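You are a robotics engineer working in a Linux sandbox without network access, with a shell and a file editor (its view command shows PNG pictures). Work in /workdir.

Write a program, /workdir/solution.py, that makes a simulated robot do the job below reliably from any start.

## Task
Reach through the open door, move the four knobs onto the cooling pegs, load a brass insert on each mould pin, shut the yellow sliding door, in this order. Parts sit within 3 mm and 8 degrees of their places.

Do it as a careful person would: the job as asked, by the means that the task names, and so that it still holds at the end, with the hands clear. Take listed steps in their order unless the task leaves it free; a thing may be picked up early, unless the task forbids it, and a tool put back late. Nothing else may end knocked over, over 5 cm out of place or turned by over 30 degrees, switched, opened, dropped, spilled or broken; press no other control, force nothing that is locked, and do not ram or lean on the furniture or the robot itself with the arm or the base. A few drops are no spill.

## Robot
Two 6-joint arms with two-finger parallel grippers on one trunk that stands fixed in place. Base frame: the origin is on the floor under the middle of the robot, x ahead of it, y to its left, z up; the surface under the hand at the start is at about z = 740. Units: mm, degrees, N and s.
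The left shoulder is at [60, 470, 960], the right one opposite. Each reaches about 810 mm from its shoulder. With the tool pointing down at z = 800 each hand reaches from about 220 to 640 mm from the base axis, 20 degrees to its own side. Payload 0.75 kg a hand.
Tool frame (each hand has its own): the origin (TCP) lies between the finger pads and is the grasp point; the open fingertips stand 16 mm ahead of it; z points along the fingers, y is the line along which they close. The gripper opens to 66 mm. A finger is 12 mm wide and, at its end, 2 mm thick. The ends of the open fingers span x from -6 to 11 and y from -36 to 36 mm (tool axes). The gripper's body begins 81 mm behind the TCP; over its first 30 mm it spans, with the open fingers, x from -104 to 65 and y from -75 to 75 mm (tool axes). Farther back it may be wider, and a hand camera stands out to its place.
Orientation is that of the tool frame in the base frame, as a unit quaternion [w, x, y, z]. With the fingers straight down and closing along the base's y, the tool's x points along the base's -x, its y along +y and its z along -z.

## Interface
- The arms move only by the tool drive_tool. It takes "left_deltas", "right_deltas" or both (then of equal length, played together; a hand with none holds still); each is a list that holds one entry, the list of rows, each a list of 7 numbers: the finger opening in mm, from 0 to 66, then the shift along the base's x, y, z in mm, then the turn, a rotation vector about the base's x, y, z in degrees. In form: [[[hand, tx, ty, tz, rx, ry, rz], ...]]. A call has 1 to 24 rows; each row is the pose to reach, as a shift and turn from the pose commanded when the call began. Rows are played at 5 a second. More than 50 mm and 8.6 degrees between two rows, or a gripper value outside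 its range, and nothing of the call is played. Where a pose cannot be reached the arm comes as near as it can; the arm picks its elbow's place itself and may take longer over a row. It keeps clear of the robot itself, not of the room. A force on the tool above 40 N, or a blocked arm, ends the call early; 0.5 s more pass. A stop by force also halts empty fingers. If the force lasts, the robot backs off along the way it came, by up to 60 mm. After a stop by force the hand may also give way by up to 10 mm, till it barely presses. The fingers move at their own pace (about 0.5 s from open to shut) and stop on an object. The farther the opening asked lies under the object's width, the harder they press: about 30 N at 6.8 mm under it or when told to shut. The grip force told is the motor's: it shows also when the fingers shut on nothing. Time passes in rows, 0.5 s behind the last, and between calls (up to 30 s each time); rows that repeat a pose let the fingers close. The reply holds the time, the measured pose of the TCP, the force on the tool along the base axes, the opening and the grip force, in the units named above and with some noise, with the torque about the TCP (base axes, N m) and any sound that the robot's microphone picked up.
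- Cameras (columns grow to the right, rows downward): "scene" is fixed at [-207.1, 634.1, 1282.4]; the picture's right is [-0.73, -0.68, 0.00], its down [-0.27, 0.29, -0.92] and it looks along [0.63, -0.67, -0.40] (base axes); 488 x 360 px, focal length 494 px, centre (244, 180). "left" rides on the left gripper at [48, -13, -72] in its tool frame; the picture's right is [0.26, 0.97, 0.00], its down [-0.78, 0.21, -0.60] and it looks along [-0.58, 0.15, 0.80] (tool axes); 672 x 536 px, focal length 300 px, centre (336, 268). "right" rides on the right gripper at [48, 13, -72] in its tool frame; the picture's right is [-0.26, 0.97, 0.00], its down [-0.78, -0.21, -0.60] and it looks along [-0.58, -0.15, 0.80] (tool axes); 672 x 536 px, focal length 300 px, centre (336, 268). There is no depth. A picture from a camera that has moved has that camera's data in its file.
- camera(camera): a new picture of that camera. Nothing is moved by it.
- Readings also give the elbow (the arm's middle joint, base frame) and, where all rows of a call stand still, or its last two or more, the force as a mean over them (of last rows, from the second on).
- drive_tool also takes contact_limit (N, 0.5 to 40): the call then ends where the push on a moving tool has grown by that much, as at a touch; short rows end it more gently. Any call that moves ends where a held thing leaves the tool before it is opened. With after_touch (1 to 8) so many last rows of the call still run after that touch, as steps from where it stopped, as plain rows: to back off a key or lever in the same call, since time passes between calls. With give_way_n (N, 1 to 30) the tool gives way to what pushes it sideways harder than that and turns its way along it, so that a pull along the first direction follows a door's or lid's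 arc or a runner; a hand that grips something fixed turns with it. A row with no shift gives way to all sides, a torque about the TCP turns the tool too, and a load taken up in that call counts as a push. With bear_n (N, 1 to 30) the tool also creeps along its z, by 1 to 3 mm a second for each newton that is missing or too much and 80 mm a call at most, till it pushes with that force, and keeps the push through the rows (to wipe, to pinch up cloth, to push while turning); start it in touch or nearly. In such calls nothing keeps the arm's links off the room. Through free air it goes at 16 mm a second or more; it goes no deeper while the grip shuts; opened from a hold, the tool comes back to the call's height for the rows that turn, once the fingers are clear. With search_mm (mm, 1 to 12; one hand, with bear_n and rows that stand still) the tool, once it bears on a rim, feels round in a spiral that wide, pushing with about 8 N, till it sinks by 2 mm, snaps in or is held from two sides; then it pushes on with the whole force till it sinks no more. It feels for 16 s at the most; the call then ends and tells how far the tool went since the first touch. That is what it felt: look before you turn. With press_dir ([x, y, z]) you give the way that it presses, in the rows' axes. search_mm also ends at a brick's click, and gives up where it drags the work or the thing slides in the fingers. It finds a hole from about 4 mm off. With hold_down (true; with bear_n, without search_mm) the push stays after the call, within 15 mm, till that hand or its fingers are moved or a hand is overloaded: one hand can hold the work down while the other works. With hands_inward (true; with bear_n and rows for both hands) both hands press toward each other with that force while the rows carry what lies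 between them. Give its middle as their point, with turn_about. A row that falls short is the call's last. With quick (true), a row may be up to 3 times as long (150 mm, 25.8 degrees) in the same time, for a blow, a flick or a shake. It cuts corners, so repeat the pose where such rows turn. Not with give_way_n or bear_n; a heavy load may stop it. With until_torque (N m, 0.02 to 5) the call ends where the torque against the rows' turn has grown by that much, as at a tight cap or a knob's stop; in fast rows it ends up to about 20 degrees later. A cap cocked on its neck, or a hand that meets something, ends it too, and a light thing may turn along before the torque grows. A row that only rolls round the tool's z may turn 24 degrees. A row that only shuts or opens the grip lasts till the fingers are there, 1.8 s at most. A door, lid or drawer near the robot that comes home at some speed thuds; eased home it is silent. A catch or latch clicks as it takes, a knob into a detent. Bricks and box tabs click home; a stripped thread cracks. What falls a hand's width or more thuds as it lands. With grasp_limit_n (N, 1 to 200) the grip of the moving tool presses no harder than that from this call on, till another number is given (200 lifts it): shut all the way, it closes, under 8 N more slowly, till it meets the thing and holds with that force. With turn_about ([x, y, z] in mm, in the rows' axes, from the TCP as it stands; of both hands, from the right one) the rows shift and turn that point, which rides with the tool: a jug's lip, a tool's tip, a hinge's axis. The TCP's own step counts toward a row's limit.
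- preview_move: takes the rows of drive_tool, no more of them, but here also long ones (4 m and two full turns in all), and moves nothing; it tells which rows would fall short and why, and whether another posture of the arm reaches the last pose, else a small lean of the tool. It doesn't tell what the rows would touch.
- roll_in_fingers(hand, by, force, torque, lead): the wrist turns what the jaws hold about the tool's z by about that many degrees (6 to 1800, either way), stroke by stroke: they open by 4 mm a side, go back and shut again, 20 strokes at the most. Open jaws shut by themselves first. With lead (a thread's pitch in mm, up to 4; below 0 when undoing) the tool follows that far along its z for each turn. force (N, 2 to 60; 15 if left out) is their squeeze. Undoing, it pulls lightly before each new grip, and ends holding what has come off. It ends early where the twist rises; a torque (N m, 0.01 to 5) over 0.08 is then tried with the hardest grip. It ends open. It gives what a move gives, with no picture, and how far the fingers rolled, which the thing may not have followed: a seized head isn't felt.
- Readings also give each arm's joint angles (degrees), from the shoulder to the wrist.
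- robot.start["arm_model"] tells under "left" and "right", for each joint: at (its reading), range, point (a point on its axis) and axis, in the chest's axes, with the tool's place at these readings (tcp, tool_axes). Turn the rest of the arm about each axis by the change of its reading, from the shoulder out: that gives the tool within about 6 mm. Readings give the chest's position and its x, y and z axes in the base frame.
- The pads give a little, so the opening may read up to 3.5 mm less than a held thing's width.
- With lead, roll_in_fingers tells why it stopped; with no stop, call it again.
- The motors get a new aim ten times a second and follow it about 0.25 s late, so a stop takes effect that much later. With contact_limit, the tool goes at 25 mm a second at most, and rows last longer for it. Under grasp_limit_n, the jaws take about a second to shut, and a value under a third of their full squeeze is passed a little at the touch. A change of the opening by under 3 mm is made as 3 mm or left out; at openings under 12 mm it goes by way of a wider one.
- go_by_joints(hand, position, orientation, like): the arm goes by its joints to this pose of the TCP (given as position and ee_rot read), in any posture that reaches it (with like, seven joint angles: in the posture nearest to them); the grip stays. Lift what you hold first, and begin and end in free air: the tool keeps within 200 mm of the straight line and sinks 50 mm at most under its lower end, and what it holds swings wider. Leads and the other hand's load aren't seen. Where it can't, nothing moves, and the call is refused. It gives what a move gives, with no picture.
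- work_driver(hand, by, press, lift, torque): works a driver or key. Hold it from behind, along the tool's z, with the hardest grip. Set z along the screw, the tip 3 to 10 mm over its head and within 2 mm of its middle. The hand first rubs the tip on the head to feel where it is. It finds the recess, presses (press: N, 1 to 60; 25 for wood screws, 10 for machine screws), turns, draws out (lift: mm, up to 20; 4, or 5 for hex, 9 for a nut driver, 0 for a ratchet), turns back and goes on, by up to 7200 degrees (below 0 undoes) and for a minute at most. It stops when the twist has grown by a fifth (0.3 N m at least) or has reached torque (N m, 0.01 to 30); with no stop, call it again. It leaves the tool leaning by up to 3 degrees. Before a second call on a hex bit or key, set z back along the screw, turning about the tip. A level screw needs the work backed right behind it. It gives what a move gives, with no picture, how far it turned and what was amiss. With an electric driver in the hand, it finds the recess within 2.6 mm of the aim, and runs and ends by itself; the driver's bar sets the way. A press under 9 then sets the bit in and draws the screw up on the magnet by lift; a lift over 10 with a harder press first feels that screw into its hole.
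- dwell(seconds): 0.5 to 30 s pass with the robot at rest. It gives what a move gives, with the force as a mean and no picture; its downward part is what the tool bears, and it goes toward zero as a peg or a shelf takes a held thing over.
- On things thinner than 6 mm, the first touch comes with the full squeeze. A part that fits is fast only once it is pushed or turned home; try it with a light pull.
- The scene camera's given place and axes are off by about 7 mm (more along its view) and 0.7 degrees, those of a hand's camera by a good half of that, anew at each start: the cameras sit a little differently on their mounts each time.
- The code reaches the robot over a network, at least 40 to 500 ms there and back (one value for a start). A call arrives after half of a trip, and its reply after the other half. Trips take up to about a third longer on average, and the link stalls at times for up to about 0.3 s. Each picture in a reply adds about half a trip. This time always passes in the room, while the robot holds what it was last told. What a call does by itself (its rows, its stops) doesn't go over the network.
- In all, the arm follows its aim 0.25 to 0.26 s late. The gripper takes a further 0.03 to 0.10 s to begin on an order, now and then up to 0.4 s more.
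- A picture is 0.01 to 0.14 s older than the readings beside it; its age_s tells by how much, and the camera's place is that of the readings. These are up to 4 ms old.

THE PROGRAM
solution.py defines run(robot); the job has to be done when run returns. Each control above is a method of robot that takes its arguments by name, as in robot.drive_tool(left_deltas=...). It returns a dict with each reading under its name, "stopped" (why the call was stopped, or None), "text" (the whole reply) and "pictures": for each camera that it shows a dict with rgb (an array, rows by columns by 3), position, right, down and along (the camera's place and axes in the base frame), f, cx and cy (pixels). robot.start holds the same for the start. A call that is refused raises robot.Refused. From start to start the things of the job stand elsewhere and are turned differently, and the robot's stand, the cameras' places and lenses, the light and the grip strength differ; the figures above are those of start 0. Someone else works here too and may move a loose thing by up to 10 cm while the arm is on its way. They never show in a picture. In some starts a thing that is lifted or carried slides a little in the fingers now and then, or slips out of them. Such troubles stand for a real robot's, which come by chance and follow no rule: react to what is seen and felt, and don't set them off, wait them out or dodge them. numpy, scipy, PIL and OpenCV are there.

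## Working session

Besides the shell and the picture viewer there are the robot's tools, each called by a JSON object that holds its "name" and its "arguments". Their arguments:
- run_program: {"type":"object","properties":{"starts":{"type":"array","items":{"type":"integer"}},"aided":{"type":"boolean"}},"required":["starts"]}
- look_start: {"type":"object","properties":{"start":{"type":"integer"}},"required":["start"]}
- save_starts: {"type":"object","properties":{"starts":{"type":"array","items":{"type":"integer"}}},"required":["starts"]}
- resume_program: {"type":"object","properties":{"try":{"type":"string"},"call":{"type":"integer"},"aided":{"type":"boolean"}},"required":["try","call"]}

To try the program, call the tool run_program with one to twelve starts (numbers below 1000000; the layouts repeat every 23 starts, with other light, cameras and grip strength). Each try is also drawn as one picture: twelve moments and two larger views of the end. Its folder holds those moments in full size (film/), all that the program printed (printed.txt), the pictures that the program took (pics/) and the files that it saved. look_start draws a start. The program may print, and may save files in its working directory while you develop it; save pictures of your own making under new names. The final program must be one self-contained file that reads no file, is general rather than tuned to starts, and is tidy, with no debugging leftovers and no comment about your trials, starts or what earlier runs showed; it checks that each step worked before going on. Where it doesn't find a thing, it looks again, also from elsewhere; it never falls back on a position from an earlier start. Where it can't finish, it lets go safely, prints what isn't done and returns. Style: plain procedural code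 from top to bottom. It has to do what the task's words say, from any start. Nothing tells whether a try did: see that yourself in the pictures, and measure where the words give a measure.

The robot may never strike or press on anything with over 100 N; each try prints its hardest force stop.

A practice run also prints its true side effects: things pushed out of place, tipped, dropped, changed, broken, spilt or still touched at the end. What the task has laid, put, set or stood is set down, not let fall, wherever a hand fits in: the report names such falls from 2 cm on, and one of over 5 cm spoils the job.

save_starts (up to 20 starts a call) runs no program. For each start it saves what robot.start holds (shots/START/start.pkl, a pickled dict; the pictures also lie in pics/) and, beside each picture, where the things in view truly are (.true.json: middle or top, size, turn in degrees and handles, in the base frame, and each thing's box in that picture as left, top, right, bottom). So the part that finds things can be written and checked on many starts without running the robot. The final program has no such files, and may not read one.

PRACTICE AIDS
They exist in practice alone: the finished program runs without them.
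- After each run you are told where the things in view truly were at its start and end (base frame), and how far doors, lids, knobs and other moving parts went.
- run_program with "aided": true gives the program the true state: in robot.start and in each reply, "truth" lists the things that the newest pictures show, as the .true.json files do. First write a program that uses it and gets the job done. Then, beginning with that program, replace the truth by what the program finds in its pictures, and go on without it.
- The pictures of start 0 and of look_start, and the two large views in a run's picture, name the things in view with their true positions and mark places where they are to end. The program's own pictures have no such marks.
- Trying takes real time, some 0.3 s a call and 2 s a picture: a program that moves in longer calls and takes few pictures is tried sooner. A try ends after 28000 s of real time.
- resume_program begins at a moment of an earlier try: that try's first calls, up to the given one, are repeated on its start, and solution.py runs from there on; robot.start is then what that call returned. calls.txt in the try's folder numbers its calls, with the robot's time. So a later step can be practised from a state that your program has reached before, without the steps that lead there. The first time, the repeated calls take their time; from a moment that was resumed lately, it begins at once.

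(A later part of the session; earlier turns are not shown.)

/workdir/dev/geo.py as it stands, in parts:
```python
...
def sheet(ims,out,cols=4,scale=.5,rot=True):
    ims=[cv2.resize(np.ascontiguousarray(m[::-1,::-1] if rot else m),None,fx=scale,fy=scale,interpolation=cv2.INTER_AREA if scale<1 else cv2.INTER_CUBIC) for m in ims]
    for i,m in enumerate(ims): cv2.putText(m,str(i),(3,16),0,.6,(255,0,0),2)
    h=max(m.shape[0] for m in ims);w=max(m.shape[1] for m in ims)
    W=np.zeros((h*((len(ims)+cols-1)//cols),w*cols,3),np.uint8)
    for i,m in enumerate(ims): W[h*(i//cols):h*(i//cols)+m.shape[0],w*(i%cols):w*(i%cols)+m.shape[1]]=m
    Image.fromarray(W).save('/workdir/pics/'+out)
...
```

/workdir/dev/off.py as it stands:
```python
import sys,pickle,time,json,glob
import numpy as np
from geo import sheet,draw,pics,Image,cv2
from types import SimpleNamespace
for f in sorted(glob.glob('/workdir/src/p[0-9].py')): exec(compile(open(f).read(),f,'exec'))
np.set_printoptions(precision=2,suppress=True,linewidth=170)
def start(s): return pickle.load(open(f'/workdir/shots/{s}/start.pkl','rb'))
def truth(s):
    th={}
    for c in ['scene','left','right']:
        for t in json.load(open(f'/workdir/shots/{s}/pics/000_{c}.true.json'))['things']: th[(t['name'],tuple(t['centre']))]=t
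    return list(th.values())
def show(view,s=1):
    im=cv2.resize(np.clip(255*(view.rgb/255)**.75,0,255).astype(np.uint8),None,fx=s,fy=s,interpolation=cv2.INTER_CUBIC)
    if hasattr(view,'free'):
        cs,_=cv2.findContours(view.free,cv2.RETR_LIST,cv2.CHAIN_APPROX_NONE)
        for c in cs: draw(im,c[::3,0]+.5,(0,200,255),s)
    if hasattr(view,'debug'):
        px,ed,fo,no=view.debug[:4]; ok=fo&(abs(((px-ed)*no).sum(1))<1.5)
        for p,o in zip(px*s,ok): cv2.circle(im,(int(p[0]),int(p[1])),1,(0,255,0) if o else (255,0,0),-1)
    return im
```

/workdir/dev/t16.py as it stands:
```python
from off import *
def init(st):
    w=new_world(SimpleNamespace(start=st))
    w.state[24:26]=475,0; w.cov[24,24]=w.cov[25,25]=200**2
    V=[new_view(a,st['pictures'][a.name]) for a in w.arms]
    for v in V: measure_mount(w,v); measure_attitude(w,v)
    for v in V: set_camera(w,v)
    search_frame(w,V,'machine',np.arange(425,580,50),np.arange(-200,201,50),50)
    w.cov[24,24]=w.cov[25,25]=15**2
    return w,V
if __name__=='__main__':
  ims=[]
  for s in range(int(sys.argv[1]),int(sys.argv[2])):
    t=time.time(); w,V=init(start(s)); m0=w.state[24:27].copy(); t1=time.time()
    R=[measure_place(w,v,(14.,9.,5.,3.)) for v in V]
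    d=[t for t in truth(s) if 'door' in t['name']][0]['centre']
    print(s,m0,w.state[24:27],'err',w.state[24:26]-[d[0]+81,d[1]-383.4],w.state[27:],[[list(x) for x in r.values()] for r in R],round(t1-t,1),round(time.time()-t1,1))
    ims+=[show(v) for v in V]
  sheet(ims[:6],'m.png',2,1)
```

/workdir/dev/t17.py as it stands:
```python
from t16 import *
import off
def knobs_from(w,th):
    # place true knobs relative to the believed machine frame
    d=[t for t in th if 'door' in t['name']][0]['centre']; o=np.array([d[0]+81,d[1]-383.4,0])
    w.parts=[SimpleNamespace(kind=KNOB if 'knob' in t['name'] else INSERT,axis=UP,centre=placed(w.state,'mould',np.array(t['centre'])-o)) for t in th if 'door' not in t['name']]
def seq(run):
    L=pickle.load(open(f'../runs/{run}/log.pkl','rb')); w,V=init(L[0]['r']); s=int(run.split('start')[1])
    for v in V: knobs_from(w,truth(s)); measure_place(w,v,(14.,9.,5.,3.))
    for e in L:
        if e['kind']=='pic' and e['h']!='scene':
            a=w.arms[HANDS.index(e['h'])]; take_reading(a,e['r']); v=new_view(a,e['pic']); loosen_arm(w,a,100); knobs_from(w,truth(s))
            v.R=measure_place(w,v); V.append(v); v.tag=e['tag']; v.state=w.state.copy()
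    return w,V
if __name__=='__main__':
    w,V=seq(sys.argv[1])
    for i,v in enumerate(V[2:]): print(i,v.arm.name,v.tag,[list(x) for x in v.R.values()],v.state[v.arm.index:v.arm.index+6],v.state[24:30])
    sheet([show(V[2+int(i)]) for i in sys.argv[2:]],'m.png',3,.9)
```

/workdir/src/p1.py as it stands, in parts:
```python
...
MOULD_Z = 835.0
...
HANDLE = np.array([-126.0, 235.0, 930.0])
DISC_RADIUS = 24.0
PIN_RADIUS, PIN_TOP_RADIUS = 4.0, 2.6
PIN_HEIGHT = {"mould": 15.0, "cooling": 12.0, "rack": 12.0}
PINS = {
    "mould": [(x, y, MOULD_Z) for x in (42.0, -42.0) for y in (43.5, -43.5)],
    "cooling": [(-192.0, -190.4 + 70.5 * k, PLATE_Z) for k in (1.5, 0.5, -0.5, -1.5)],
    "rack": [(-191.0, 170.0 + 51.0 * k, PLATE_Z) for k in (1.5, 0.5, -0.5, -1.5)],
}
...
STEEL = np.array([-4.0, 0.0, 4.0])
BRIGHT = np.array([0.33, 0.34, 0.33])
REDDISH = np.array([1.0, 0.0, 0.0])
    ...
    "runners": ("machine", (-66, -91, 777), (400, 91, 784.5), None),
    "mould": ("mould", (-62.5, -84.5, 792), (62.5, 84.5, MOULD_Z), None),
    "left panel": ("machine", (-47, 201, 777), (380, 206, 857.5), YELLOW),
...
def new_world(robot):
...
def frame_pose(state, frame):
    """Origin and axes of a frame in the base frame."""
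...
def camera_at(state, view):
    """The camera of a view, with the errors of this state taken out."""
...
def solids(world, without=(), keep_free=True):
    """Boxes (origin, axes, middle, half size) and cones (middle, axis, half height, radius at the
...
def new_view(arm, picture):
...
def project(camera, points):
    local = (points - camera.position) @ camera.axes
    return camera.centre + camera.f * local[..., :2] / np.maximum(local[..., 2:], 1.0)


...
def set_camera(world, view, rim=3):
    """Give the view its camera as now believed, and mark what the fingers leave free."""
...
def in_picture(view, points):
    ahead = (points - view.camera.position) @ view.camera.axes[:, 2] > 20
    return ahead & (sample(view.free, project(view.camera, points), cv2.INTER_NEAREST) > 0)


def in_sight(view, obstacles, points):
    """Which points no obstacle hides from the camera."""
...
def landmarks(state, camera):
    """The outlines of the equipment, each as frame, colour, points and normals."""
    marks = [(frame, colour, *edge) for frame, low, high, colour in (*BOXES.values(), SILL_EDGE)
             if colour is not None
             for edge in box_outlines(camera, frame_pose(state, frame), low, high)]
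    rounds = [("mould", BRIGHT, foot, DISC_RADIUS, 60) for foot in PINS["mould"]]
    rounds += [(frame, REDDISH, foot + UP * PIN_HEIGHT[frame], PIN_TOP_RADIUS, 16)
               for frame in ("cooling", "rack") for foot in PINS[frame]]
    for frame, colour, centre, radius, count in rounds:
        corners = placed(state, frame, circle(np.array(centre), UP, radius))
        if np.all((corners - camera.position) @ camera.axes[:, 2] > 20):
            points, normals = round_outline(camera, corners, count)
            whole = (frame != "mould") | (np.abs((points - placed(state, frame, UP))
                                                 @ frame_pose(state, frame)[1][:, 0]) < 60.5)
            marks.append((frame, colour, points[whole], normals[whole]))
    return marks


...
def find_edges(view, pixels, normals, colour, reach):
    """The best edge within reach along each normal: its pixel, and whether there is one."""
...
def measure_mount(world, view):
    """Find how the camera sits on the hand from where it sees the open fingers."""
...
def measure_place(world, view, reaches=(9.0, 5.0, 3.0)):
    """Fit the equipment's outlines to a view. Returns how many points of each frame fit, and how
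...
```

View /workdir/pics/m.png

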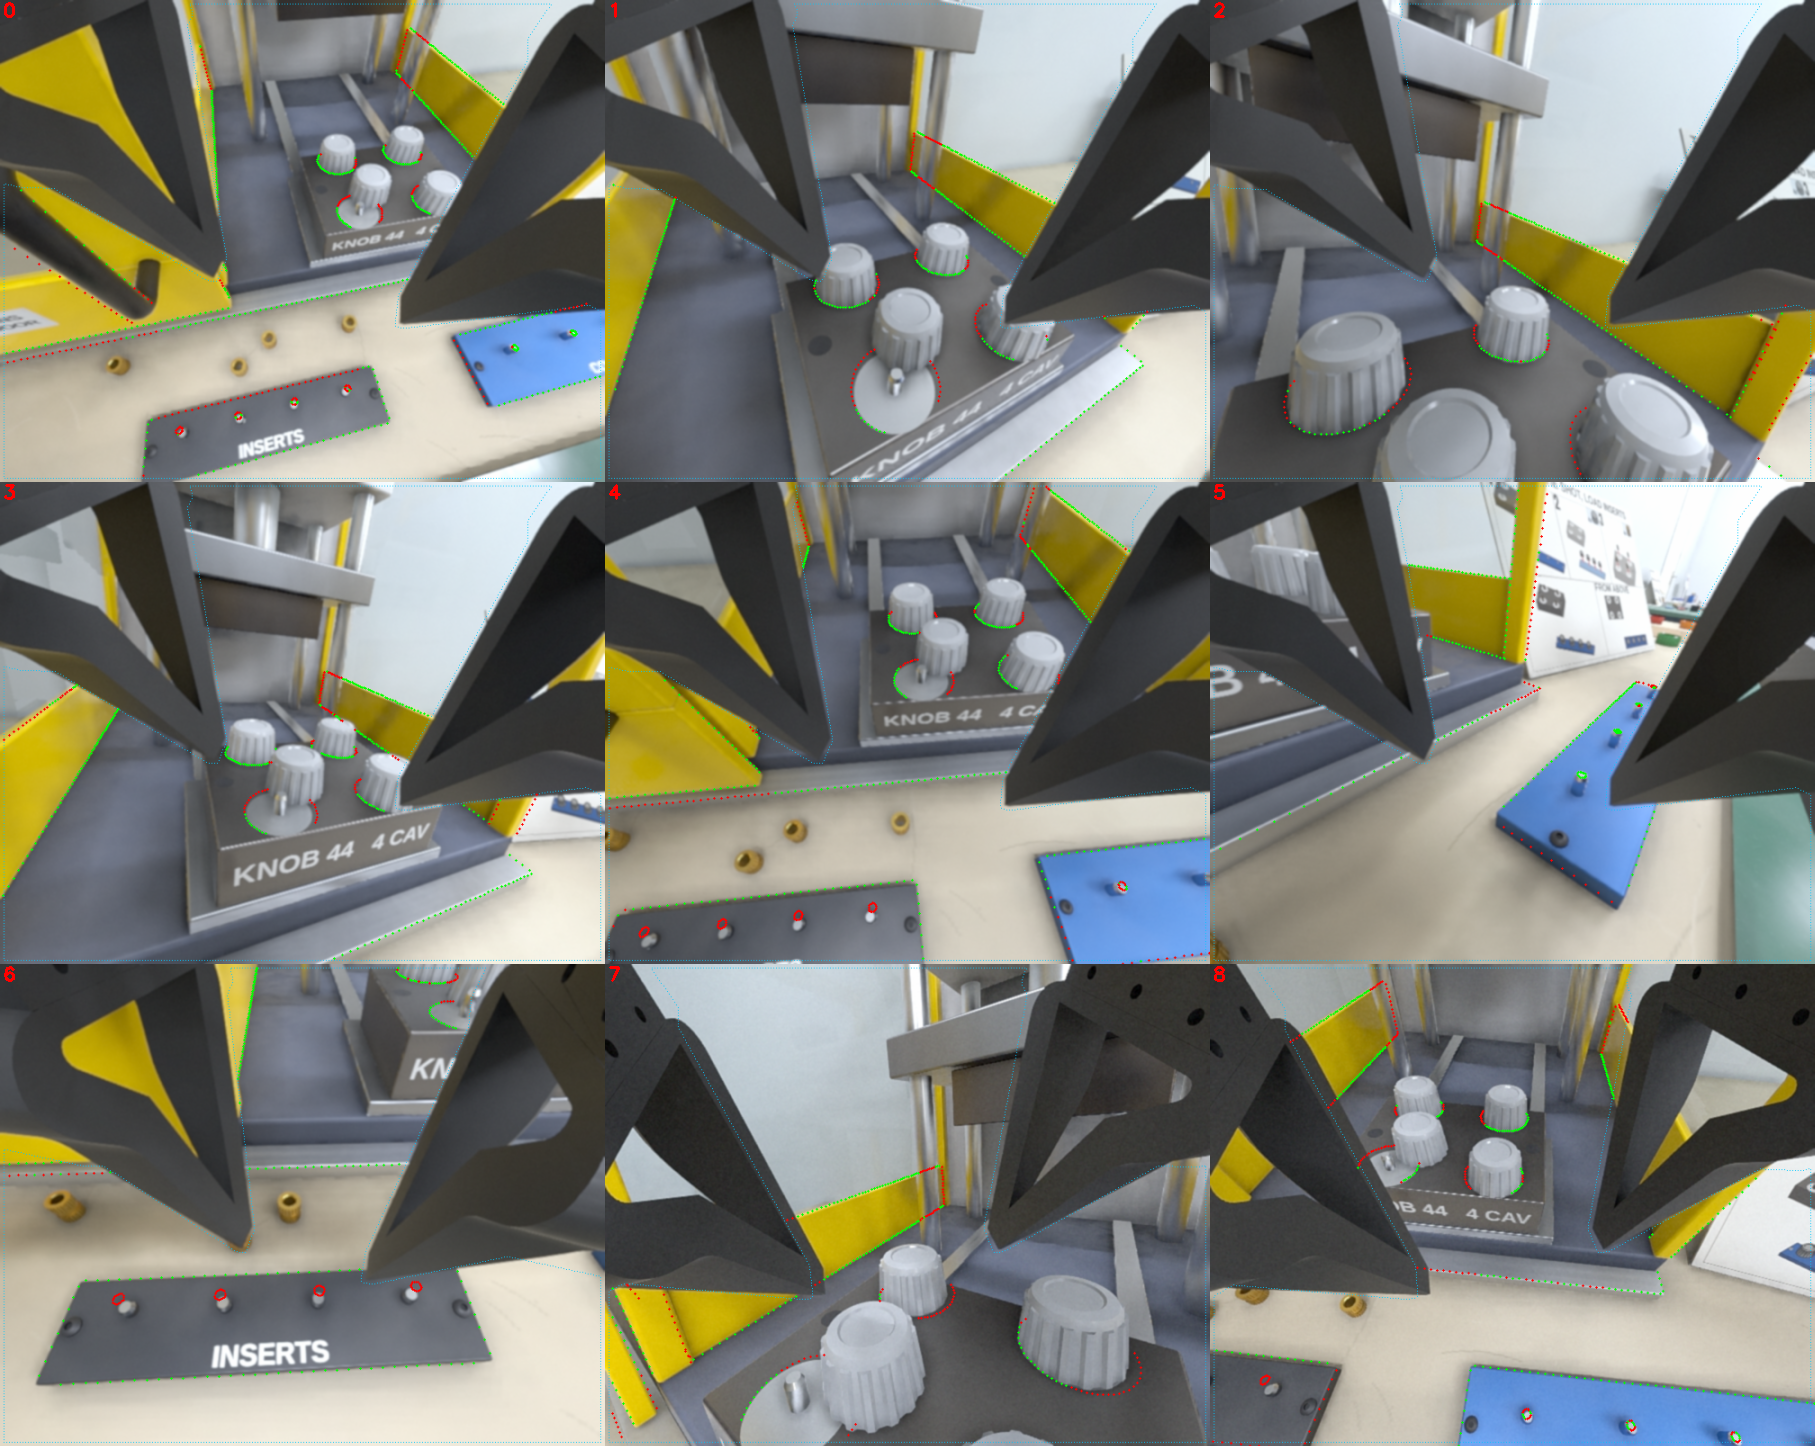

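```bash
cd /workdir; python3 - <<'E'
s=open('src/p1.py').read()
s=s.replace('''"mould": ("mould", (-62.5, -84.5, 792), (62.5, 84.5, MOULD_Z), None),''','''"mould": ("mould", (-62.5, -84.5, 792), (62.5, 84.5, MOULD_Z), DARK_STEEL),''')
s=s.replace('''BRIGHT = np.array''','''DARK_STEEL = np.array([1.5, 0.0, -2.5])
BRIGHT = np.array''',1)
s=s.replace("DISC_RADIUS = 24.0","DISC_RADIUS = 22.0")
s=s.replace('''                                                 @ frame_pose(state, frame)[1][:, 0]) < 60.5)''','''                                                 @ frame_pose(state, frame)[1][:, 0]) < 60.0)''')
open('src/p1.py','w').write(s)
E
cd dev; cat > ba.py <<'E'
from t17 import *
import off
G0=dict(disc=22.,px=42.,py=43.5,cx=-191.,cy=-191.,cs=70.5,ch=12.,rx=-192.,ry=170.,rs=51.,rh=10.,tr=2.6,
 mx0=-62.5,mx1=62.5,my=84.5,mz=792.,pyi=201.,pzt=857.5,pzb=777.,pxe=380.,qx0=-66.5,qx1=-47.,qy0=195.5,qy1=210.5,
 dx0=-85.,dx1=-73.,dy0=197.,dz0=758.,hx=-124.,hy=237.,hr=6.,c0=-233.,c1=-165.,c2=-340.,c3=-42.,r0=-224.,r1=-175.,r2=61.,r3=279.,sx=-91.5,sy=-210.,sz=754.,cz=752.,rz=752.)
def apply(g):
    g=SimpleNamespace(**g); off.DISC_RADIUS=g.disc; off.PIN_TOP_RADIUS=g.tr; B=off.BOXES
    off.PINS.update(mould=[(x,y,835.) for x in (g.px,-g.px) for y in (g.py,-g.py)],cooling=[(g.cx,g.cy+g.cs*k,752.) for k in (1.5,.5,-.5,-1.5)],rack=[(g.rx,g.ry+g.rs*k,752.) for k in (1.5,.5,-.5,-1.5)])
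    off.PIN_HEIGHT.update(cooling=g.ch,rack=g.rh)
    def S(n,lo,hi): B[n]=(B[n][0],lo,hi,B[n][3])
    S('mould',(g.mx0,-g.my,g.mz),(g.mx1,g.my,835.))
    S('left panel',(g.qx1,g.pyi,g.pzb),(g.pxe,g.pyi+5,g.pzt)); S('right panel',(g.qx1,-g.pyi-5,g.pzb),(g.pxe,-g.pyi,g.pzt))
    S('left post',(g.qx0,g.qy0,g.pzb),(g.qx1,g.qy1,1300)); S('right post',(g.qx0,-g.qy1,g.pzb),(g.qx1,-g.qy0,1300))
    S('door',(g.dx0,g.dy0,g.dz0),(g.dx1,605,1280)); S('handle',(g.hx-g.hr,g.hy-g.hr,866),(g.hx+g.hr,g.hy+g.hr,994))
    S('cooling',(g.c0,g.c2,740),(g.c1,g.c3,g.cz)); S('rack',(g.r0,g.r2,740),(g.r1,g.r3,g.rz))
    off.SILL_EDGE=('machine',(g.sx,g.sy,g.sz),(-40,190,g.sz),STEEL)
def solve(sets,G,iters,names=None):
  names=names or list(G)
  for reach in iters:
    apply(G); blocks=[]
    for si,(w,V) in enumerate(sets):
      for v in V:
        st=w.state.copy(); ix=np.arange(v.arm.index,v.arm.index+12)
        if not hasattr(v,'e'): v.e=np.zeros(6)
        st[ix[:6]]+=v.e; keep=w.state; w.state=st; w.parts=v.parts(w); set_camera(w,v); ob=solids(w,keep_free=False); w.state=keep
        if getattr(v,'held',None): ob[1].append(v.held)
        marks=landmarks(st,v.camera); P,N=(np.concatenate([m[k] for m in marks]) for k in (2,3)); ow=np.concatenate([np.full(len(m[2]),k) for k,m in enumerate(marks)])
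        sh=in_picture(v,P); sh[sh]=in_sight(v,ob,P[sh]); E=project(v.camera,P); F=np.zeros(len(P),bool)
        for k in np.unique(ow[sh]):
            o=sh&(ow==k); E[o],F[o]=find_edges(v,E[o],N[o],marks[k][1],reach)
        v.debug=(project(v.camera,P)[sh],E[sh],F[sh],N[sh])
        if F.sum()<20: continue
        def r(c,P): return ((project(c,P)-E)*N).sum(1)[F]
        r0=r(v.camera,P); Js=[]
        for i in list(ix)+[24,25,26]:
            s2=st.copy(); s2[i]+=1e-3; o0,a0=frame_pose(st,'machine'); o1,a1=frame_pose(s2,'machine')
            Js.append((r(camera_at(s2,v),(P-o0)@a0@a1.T+o1)-r0)/1e-3)
        blocks.append([si,v,st,r0,np.array(Js).T,(E,N,F,len(P)),[]])
    for n in names:
        apply({**G,n:G[n]+1e-4})
        for b in blocks:
            v=b[1]; E,N,F,cnt=b[5]; P=np.concatenate([m[2] for m in landmarks(b[2],v.camera)])
            d=(((project(v.camera,P)-E)*N).sum(1)[F]-b[3])/1e-4 if len(P)==cnt else 0*b[3]
            b[6].append(np.where(abs(d)<30,d,0))
    apply(G); ng=len(names); n=ng+27*len(sets)+6*len(blocks); x=np.zeros(n)
    H0=np.zeros((n,n)); b0=np.zeros(n); H0[range(ng),range(ng)]=[1/(.3 if k in('sz','cz','rz') else 4.)**2 for k in names]; b0[:ng]=np.diag(H0)[:ng]*[G0[k]-G[k] for k in names]
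    for si,(w,V) in enumerate(sets):
        I=slice(ng+27*si,ng+27*si+27); Pm=np.linalg.inv(w.cov0[:27,:27]); H0[I,I]=Pm; b0[I]=Pm@(w.state0[:27]-w.state[:27])
    for bi,b in enumerate(blocks):
        I=np.arange(6)+ng+27*len(sets)+6*bi; p=1/np.array([.05,.1,.1,.12,.12,.12])**2; H0[I,I]=p; b0[I]=-p*b[1].e
        o=ng+27*b[0]; a=b[1].arm.index; b.append(np.r_[:ng,o+a:o+a+12,o+24:o+27,I]); b.append(np.hstack([np.array(b[6]).T,b[4],b[4][:,:6]]))
    for k in range(8):
        H=H0.copy(); bb=b0.copy(); R=[]
        for b in blocks:
            ix,J=b[7:9]; rr=b[3]+J@x[ix]; wt=1/(1+(rr/(reach/3))**2)**2/1.5**2; R.append(rr); H[np.ix_(ix,ix)]+=(J.T*wt)@J; bb[ix]-=(J.T*wt)@b[3]
        x=np.linalg.solve(H,bb)
    sd=np.sqrt(np.diag(np.linalg.inv(H)))
    for i,k in enumerate(names): G[k]+=x[i]
    for si,(w,V) in enumerate(sets): w.state=w.state.copy(); w.state[:27]+=x[ng+27*si:ng+27*si+27]
    for b in blocks: b[1].e=b[1].e+x[b[7][-6:]]
    R=np.concatenate(R); print(reach,len(R),np.median(abs(R)).round(3),(abs(R)<1).mean().round(2),' '.join(f'{k}={G[k]:.1f}({sd[i]:.1f})' for i,k in enumerate(names)),flush=True)
  return G
def prep(w,V,s,th=None):
    w0=new_world(w.robot); w0.state[24:26]=475,0
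    d=[t for t in truth(s) if 'door' in t['name']][0]['centre']; w0.state[24:26]=d[0]+81,d[1]-383.4; w0.cov[24,24]=w0.cov[25,25]=1.5**2; w0.cov[26,26]=.05**2
    for a in w.arms: measure_mount(w0,new_view(a,w.robot.start['pictures'][a.name])) if False else None
    for a in w.arms: I=slice(a.index+6,a.index+12); w0.state[I]=w.mount[I]; w0.cov[I,I]=np.diag([1.,1,1,.2,.2,.2])**2
    w.state0,w.cov0=w0.state,w0.cov; w.state[27:]=0
    def parts(w): knobs_from(w,truth(s)); return w.parts
    for v in V: v.parts=parts
    return w,V
if __name__=='__main__':
    apply(G0); sets=[]
    for run in ['006_start6','006_start1','008_start6']:
        w,V=seq(run); s=int(run.split('start')[1]); w.mount=init(w.robot.start)[0].state
        if run[:3]=='008': V=[v for v in V if v.arm.name=='right']+[v for v in V if v.arm.name=='left'][:-5]
        sets.append(prep(w,V,s))
    for s in [0,2,7,8,9,10,11,12,13,14]:
        w,V=init(start(s)); w.mount=w.state.copy()
        for v in V: knobs_from(w,truth(s)); measure_place(w,v,(14.,9.,5.,3.))
        sets.append(prep(w,V,s))
    G=solve(sets,dict(G0),[9,7,5,4,3,3,3]); pickle.dump(G,open('G.pkl','wb'))
    for w,V in sets: print(w.state[:6],w.state[12:18],w.state[24:27]-w.state0[24:27],np.std([v.e for v in V],0))
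    V=sets[0][1]; sheet([show(V[2+i]) for i in (0,2,4,5,6,8,10,20,22)],'m.png',3,.9)
E
time python3 ba.py
```

```text
9 43288 0.266 0.84 disc=21.7(0.0) px=42.3(0.0) py=43.8(0.0) cx=-193.8(0.1) cy=-190.8(0.1) cs=70.3(0.1) ch=13.3(0.1) rx=-194.1(0.1) ry=170.9(0.1) rs=50.4(0.0) rh=6.6(0.1) tr=2.8(0.0) mx0=-64.5(0.1) mx1=62.4(0.1) my=84.9(0.0) mz=789.8(0.1) pyi=201.3(0.1) pzt=860.9(0.1) pzb=778.9(0.1) pxe=404.4(0.4) qx0=-67.2(0.1) qx1=-48.0(0.1) qy0=195.8(0.1) qy1=210.4(0.1) dx0=-86.4(0.1) dx1=-75.4(0.1) dy0=193.2(3.3) dz0=758.0(4.0) hx=-127.4(0.1) hy=236.4(0.1) hr=5.6(0.0) c0=-235.8(0.1) c1=-166.5(0.1) c2=-340.8(0.2) c3=-41.2(0.1) r0=-225.9(0.1) r1=-175.9(0.1) r2=60.5(0.1) r3=281.7(0.1) sx=-93.2(0.1) sy=-210.6(0.1) sz=753.6(0.1) cz=751.5(0.1) rz=750.5(0.1)
7 41224 0.227 0.87 disc=21.8(0.0) px=42.3(0.0) py=43.7(0.0) cx=-193.6(0.1) cy=-190.5(0.1) cs=70.1(0.1) ch=13.6(0.1) rx=-193.8(0.1) ry=170.7(0.1) rs=50.3(0.0) rh=6.4(0.1) tr=3.0(0.0) mx0=-64.1(0.1) mx1=62.4(0.1) my=84.9(0.1) mz=789.4(0.1) pyi=200.5(0.1) pzt=860.4(0.3) pzb=779.6(0.1) pxe=404.0(0.4) qx0=-67.1(0.1) qx1=-48.0(0.1) qy0=195.4(0.1) qy1=210.1(0.1) dx0=-86.1(0.1) dx1=-75.6(0.1) dy0=196.2(0.1) dz0=758.0(4.0) hx=-127.4(0.2) hy=235.7(0.2) hr=5.6(0.0) c0=-235.4(0.1) c1=-166.1(0.1) c2=-340.4(0.3) c3=-40.9(0.1) r0=-225.5(0.1) r1=-175.8(0.1) r2=60.5(0.1) r3=281.0(0.2) sx=-92.9(0.1) sy=-210.4(0.1) sz=753.4(0.1) cz=751.3(0.1) rz=750.6(0.1)
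5 40480 0.199 0.88 disc=21.7(0.0) px=42.3(0.0) py=43.7(0.0) cx=-193.4(0.1) cy=-190.3(0.1) cs=70.1(0.1) ch=13.7(0.1) rx=-193.5(0.1) ry=170.4(0.1) rs=50.2(0.0) rh=6.6(0.1) tr=2.9(0.0) mx0=-64.0(0.1) mx1=62.3(0.1) my=84.7(0.1) mz=789.3(0.2) pyi=200.2(0.1) pzt=860.2(0.1) pzb=779.7(0.1) pxe=403.3(0.4) qx0=-66.6(0.1) qx1=-48.0(0.1) qy0=195.1(0.1) qy1=210.0(0.2) dx0=-86.0(0.1) dx1=-75.5(0.1) dy0=196.0(0.1) dz0=758.0(4.0) hx=-126.9(0.2) hy=235.5(0.2) hr=5.6(0.0) c0=-235.1(0.2) c1=-165.9(0.1) c2=-340.1(0.3) c3=-40.8(0.1) r0=-225.2(0.1) r1=-175.7(0.1) r2=60.5(0.1) r3=280.5(0.2) sx=-92.7(0.1) sy=-210.1(0.2) sz=753.5(0.1) cz=751.2(0.1) rz=750.9(0.2)
4 40125 0.187 0.89 disc=21.7(0.0) px=42.2(0.0) py=43.6(0.0) cx=-193.1(0.1) cy=-190.1(0.1) cs=70.0(0.1) ch=13.7(0.1) rx=-193.2(0.1) ry=170.2(0.1) rs=50.1(0.0) rh=6.7(0.1) tr=2.9(0.0) mx0=-63.9(0.1) mx1=62.2(0.1) my=84.6(0.1) mz=789.7(0.3) pyi=200.0(0.1) pzt=860.5(0.1) pzb=779.6(0.1) pxe=402.9(0.5) qx0=-66.3(0.1) qx1=-47.9(0.1) qy0=194.8(0.1) qy1=209.9(0.2) dx0=-85.9(0.1) dx1=-75.4(0.1) dy0=195.7(0.1) dz0=758.0(4.0) hx=-126.5(0.2) hy=235.3(0.2) hr=5.6(0.0) c0=-234.8(0.2) c1=-165.6(0.1) c2=-339.7(0.3) c3=-40.8(0.1) r0=-224.8(0.2) r1=-175.5(0.1) r2=60.5(0.1) r3=280.0(0.2) sx=-92.6(0.1) sy=-209.8(0.2) sz=753.6(0.1) cz=751.3(0.1) rz=751.1(0.2)
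3 39651 0.174 0.9 disc=21.7(0.0) px=42.1(0.0) py=43.6(0.0) cx=-193.0(0.1) cy=-190.0(0.1) cs=70.0(0.1) ch=13.8(0.1) rx=-193.2(0.1) ry=170.2(0.1) rs=50.1(0.0) rh=6.8(0.1) tr=2.9(0.0) mx0=-63.8(0.1) mx1=62.1(0.1) my=84.7(0.1) mz=789.4(0.2) pyi=199.8(0.1) pzt=860.1(0.1) pzb=779.7(0.1) pxe=402.4(0.5) qx0=-66.1(0.2) qx1=-47.9(0.1) qy0=194.7(0.1) qy1=209.8(0.2) dx0=-85.8(0.1) dx1=-75.4(0.1) dy0=195.6(0.1) dz0=758.0(4.0) hx=-126.3(0.2) hy=235.4(0.2) hr=5.6(0.0) c0=-234.7(0.2) c1=-165.6(0.1) c2=-339.6(0.3) c3=-40.7(0.1) r0=-224.8(0.2) r1=-175.5(0.1) r2=60.5(0.1) r3=279.8(0.2) sx=-92.6(0.1) sy=-209.8(0.2) sz=753.6(0.1) cz=751.3(0.1) rz=751.2(0.2)
3 39975 0.174 0.91 disc=21.7(0.0) px=42.1(0.0) py=43.6(0.0) cx=-192.9(0.1) cy=-189.9(0.1) cs=69.9(0.1) ch=13.8(0.1) rx=-193.1(0.1) ry=170.1(0.1) rs=50.0(0.0) rh=6.8(0.1) tr=2.9(0.0) mx0=-63.7(0.1) mx1=62.1(0.1) my=84.6(0.1) mz=789.2(0.2) pyi=199.8(0.1) pzt=860.6(0.1) pzb=779.6(0.1) pxe=402.6(0.5) qx0=-65.9(0.2) qx1=-47.9(0.1) qy0=194.6(0.1) qy1=209.8(0.2) dx0=-85.7(0.1) dx1=-75.4(0.1) dy0=195.5(0.1) dz0=758.0(4.0) hx=-126.2(0.2) hy=235.3(0.2) hr=5.5(0.0) c0=-234.6(0.2) c1=-165.5(0.1) c2=-339.4(0.3) c3=-40.7(0.1) r0=-224.7(0.2) r1=-175.4(0.1) r2=60.5(0.1) r3=279.7(0.2) sx=-92.6(0.1) sy=-209.6(0.2) sz=753.7(0.1) cz=751.4(0.1) rz=751.3(0.2)
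3 38898 0.17 0.91 disc=21.7(0.0) px=42.2(0.0) py=43.6(0.0) cx=-193.0(0.1) cy=-190.0(0.1) cs=70.0(0.1) ch=13.8(0.1) rx=-193.2(0.1) ry=170.2(0.1) rs=50.1(0.0) rh=6.8(0.1) tr=2.9(0.0) mx0=-63.7(0.1) mx1=62.2(0.1) my=84.6(0.1) mz=789.5(0.3) pyi=199.9(0.1) pzt=860.2(0.1) pzb=779.7(0.1) pxe=402.6(0.5) qx0=-66.0(0.2) qx1=-47.9(0.1) qy0=194.7(0.1) qy1=209.9(0.2) dx0=-85.8(0.1) dx1=-75.5(0.1) dy0=195.6(0.1) dz0=758.0(4.0) hx=-126.2(0.2) hy=235.4(0.2) hr=5.5(0.0) c0=-234.7(0.2) c1=-165.6(0.1) c2=-339.6(0.3) c3=-40.7(0.1) r0=-224.8(0.2) r1=-175.5(0.1) r2=60.5(0.1) r3=279.8(0.2) sx=-92.6(0.1) sy=-209.7(0.2) sz=753.6(0.1) cz=751.3(0.1) rz=751.2(0.2)
[-0.21 -0.34  0.28  0.93  0.58 -2.26] [ 1.06 -0.09  0.38 -3.34  0.91 -0.66] [-3.32 -1.15  0.  ] [0.02 0.03 0.04 0.05 0.04 0.04]
[-0.85 -0.49  0.17  3.29 -1.43 -2.16] [ 0.36  0.05  0.   -1.69  0.09  0.05] [ 2.71 -2.29 -0.07] [0.01 0.03 0.02 0.03 0.03 0.03]
[-0.19 -0.28  0.25  0.91  0.57 -2.24] [ 0.9  -0.08  0.11 -3.57  1.08 -0.63] [-2.98 -1.51 -0.  ] [0.02 0.04 0.04 0.04 0.03 0.06]
[ 0.09  0.23 -0.62 -0.9   0.81  0.35] [-0.24  0.04 -0.37  0.21  0.69  2.35] [-0.39  0.31 -0.  ] [0. 0. 0. 0. 0. 0.]
[ 0.89 -1.01  1.   -1.22 -2.6   3.06] [-0.56 -1.35  1.5   3.23 -2.95  3.78] [ 2.29  1.08 -0.  ] [0.   0.   0.   0.01 0.   0.  ]
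[ 0.62 -0.43  0.37 -0.24 -1.69 -2.47] [ 0.28 -0.07  0.09 -0.77 -0.08  2.  ] [ 0.66 -0.58  0.  ] [0.   0.   0.   0.   0.   0.01]
[-0.22  0.83 -1.13 -1.52  2.46  0.08] [-1.52  0.28 -0.6   2.78  2.   -1.23] [-1.6   0.98 -0.  ] [0. 0. 0. 0. 0. 0.]
[-0.82  0.24 -0.14  1.71  0.99 -3.84] [ 1.52  0.07 -0.01 -2.98 -1.24  2.38] [ 0.01 -0.26  0.01] [0.   0.   0.   0.01 0.   0.01]
[ 0.05  0.07  0.08  1.49 -0.35  2.82] [ 1.9  -0.24 -1.07 -2.24 -0.35  1.59] [ 0.35 -0.83  0.  ] [0.   0.   0.01 0.   0.   0.  ]
[-0.94 -0.32  0.25  3.25 -0.1  -0.75] [ 0.76  0.01 -0.04 -1.58 -0.3   0.27] [ 0.09 -0.57  0.  ] [0.   0.   0.   0.01 0.   0.  ]
[ 1.   -0.17  0.04 -1.06 -1.21 -2.54] [-1.29 -1.15  1.53  5.21 -1.85  0.95] [ 0.94  1.3  -0.  ] [0.   0.   0.01 0.01 0.   0.  ]
[-0.83 -0.25  0.15  2.34  0.3   0.37] [-0.41 -0.16 -0.04  0.65  0.73 -3.84] [-0.36 -0.13 -0.  ] [0. 0. 0. 0. 0. 0.]
[ 0.65 -0.68  0.58  0.38 -1.81 -0.12] [-0.08 -1.44  0.12  5.29  0.86  7.57] [1.32 0.18 0.  ] [0.   0.   0.   0.01 0.   0.01]
real	3m22.248s
user	3m34.399s
sys	0m1.284s
```

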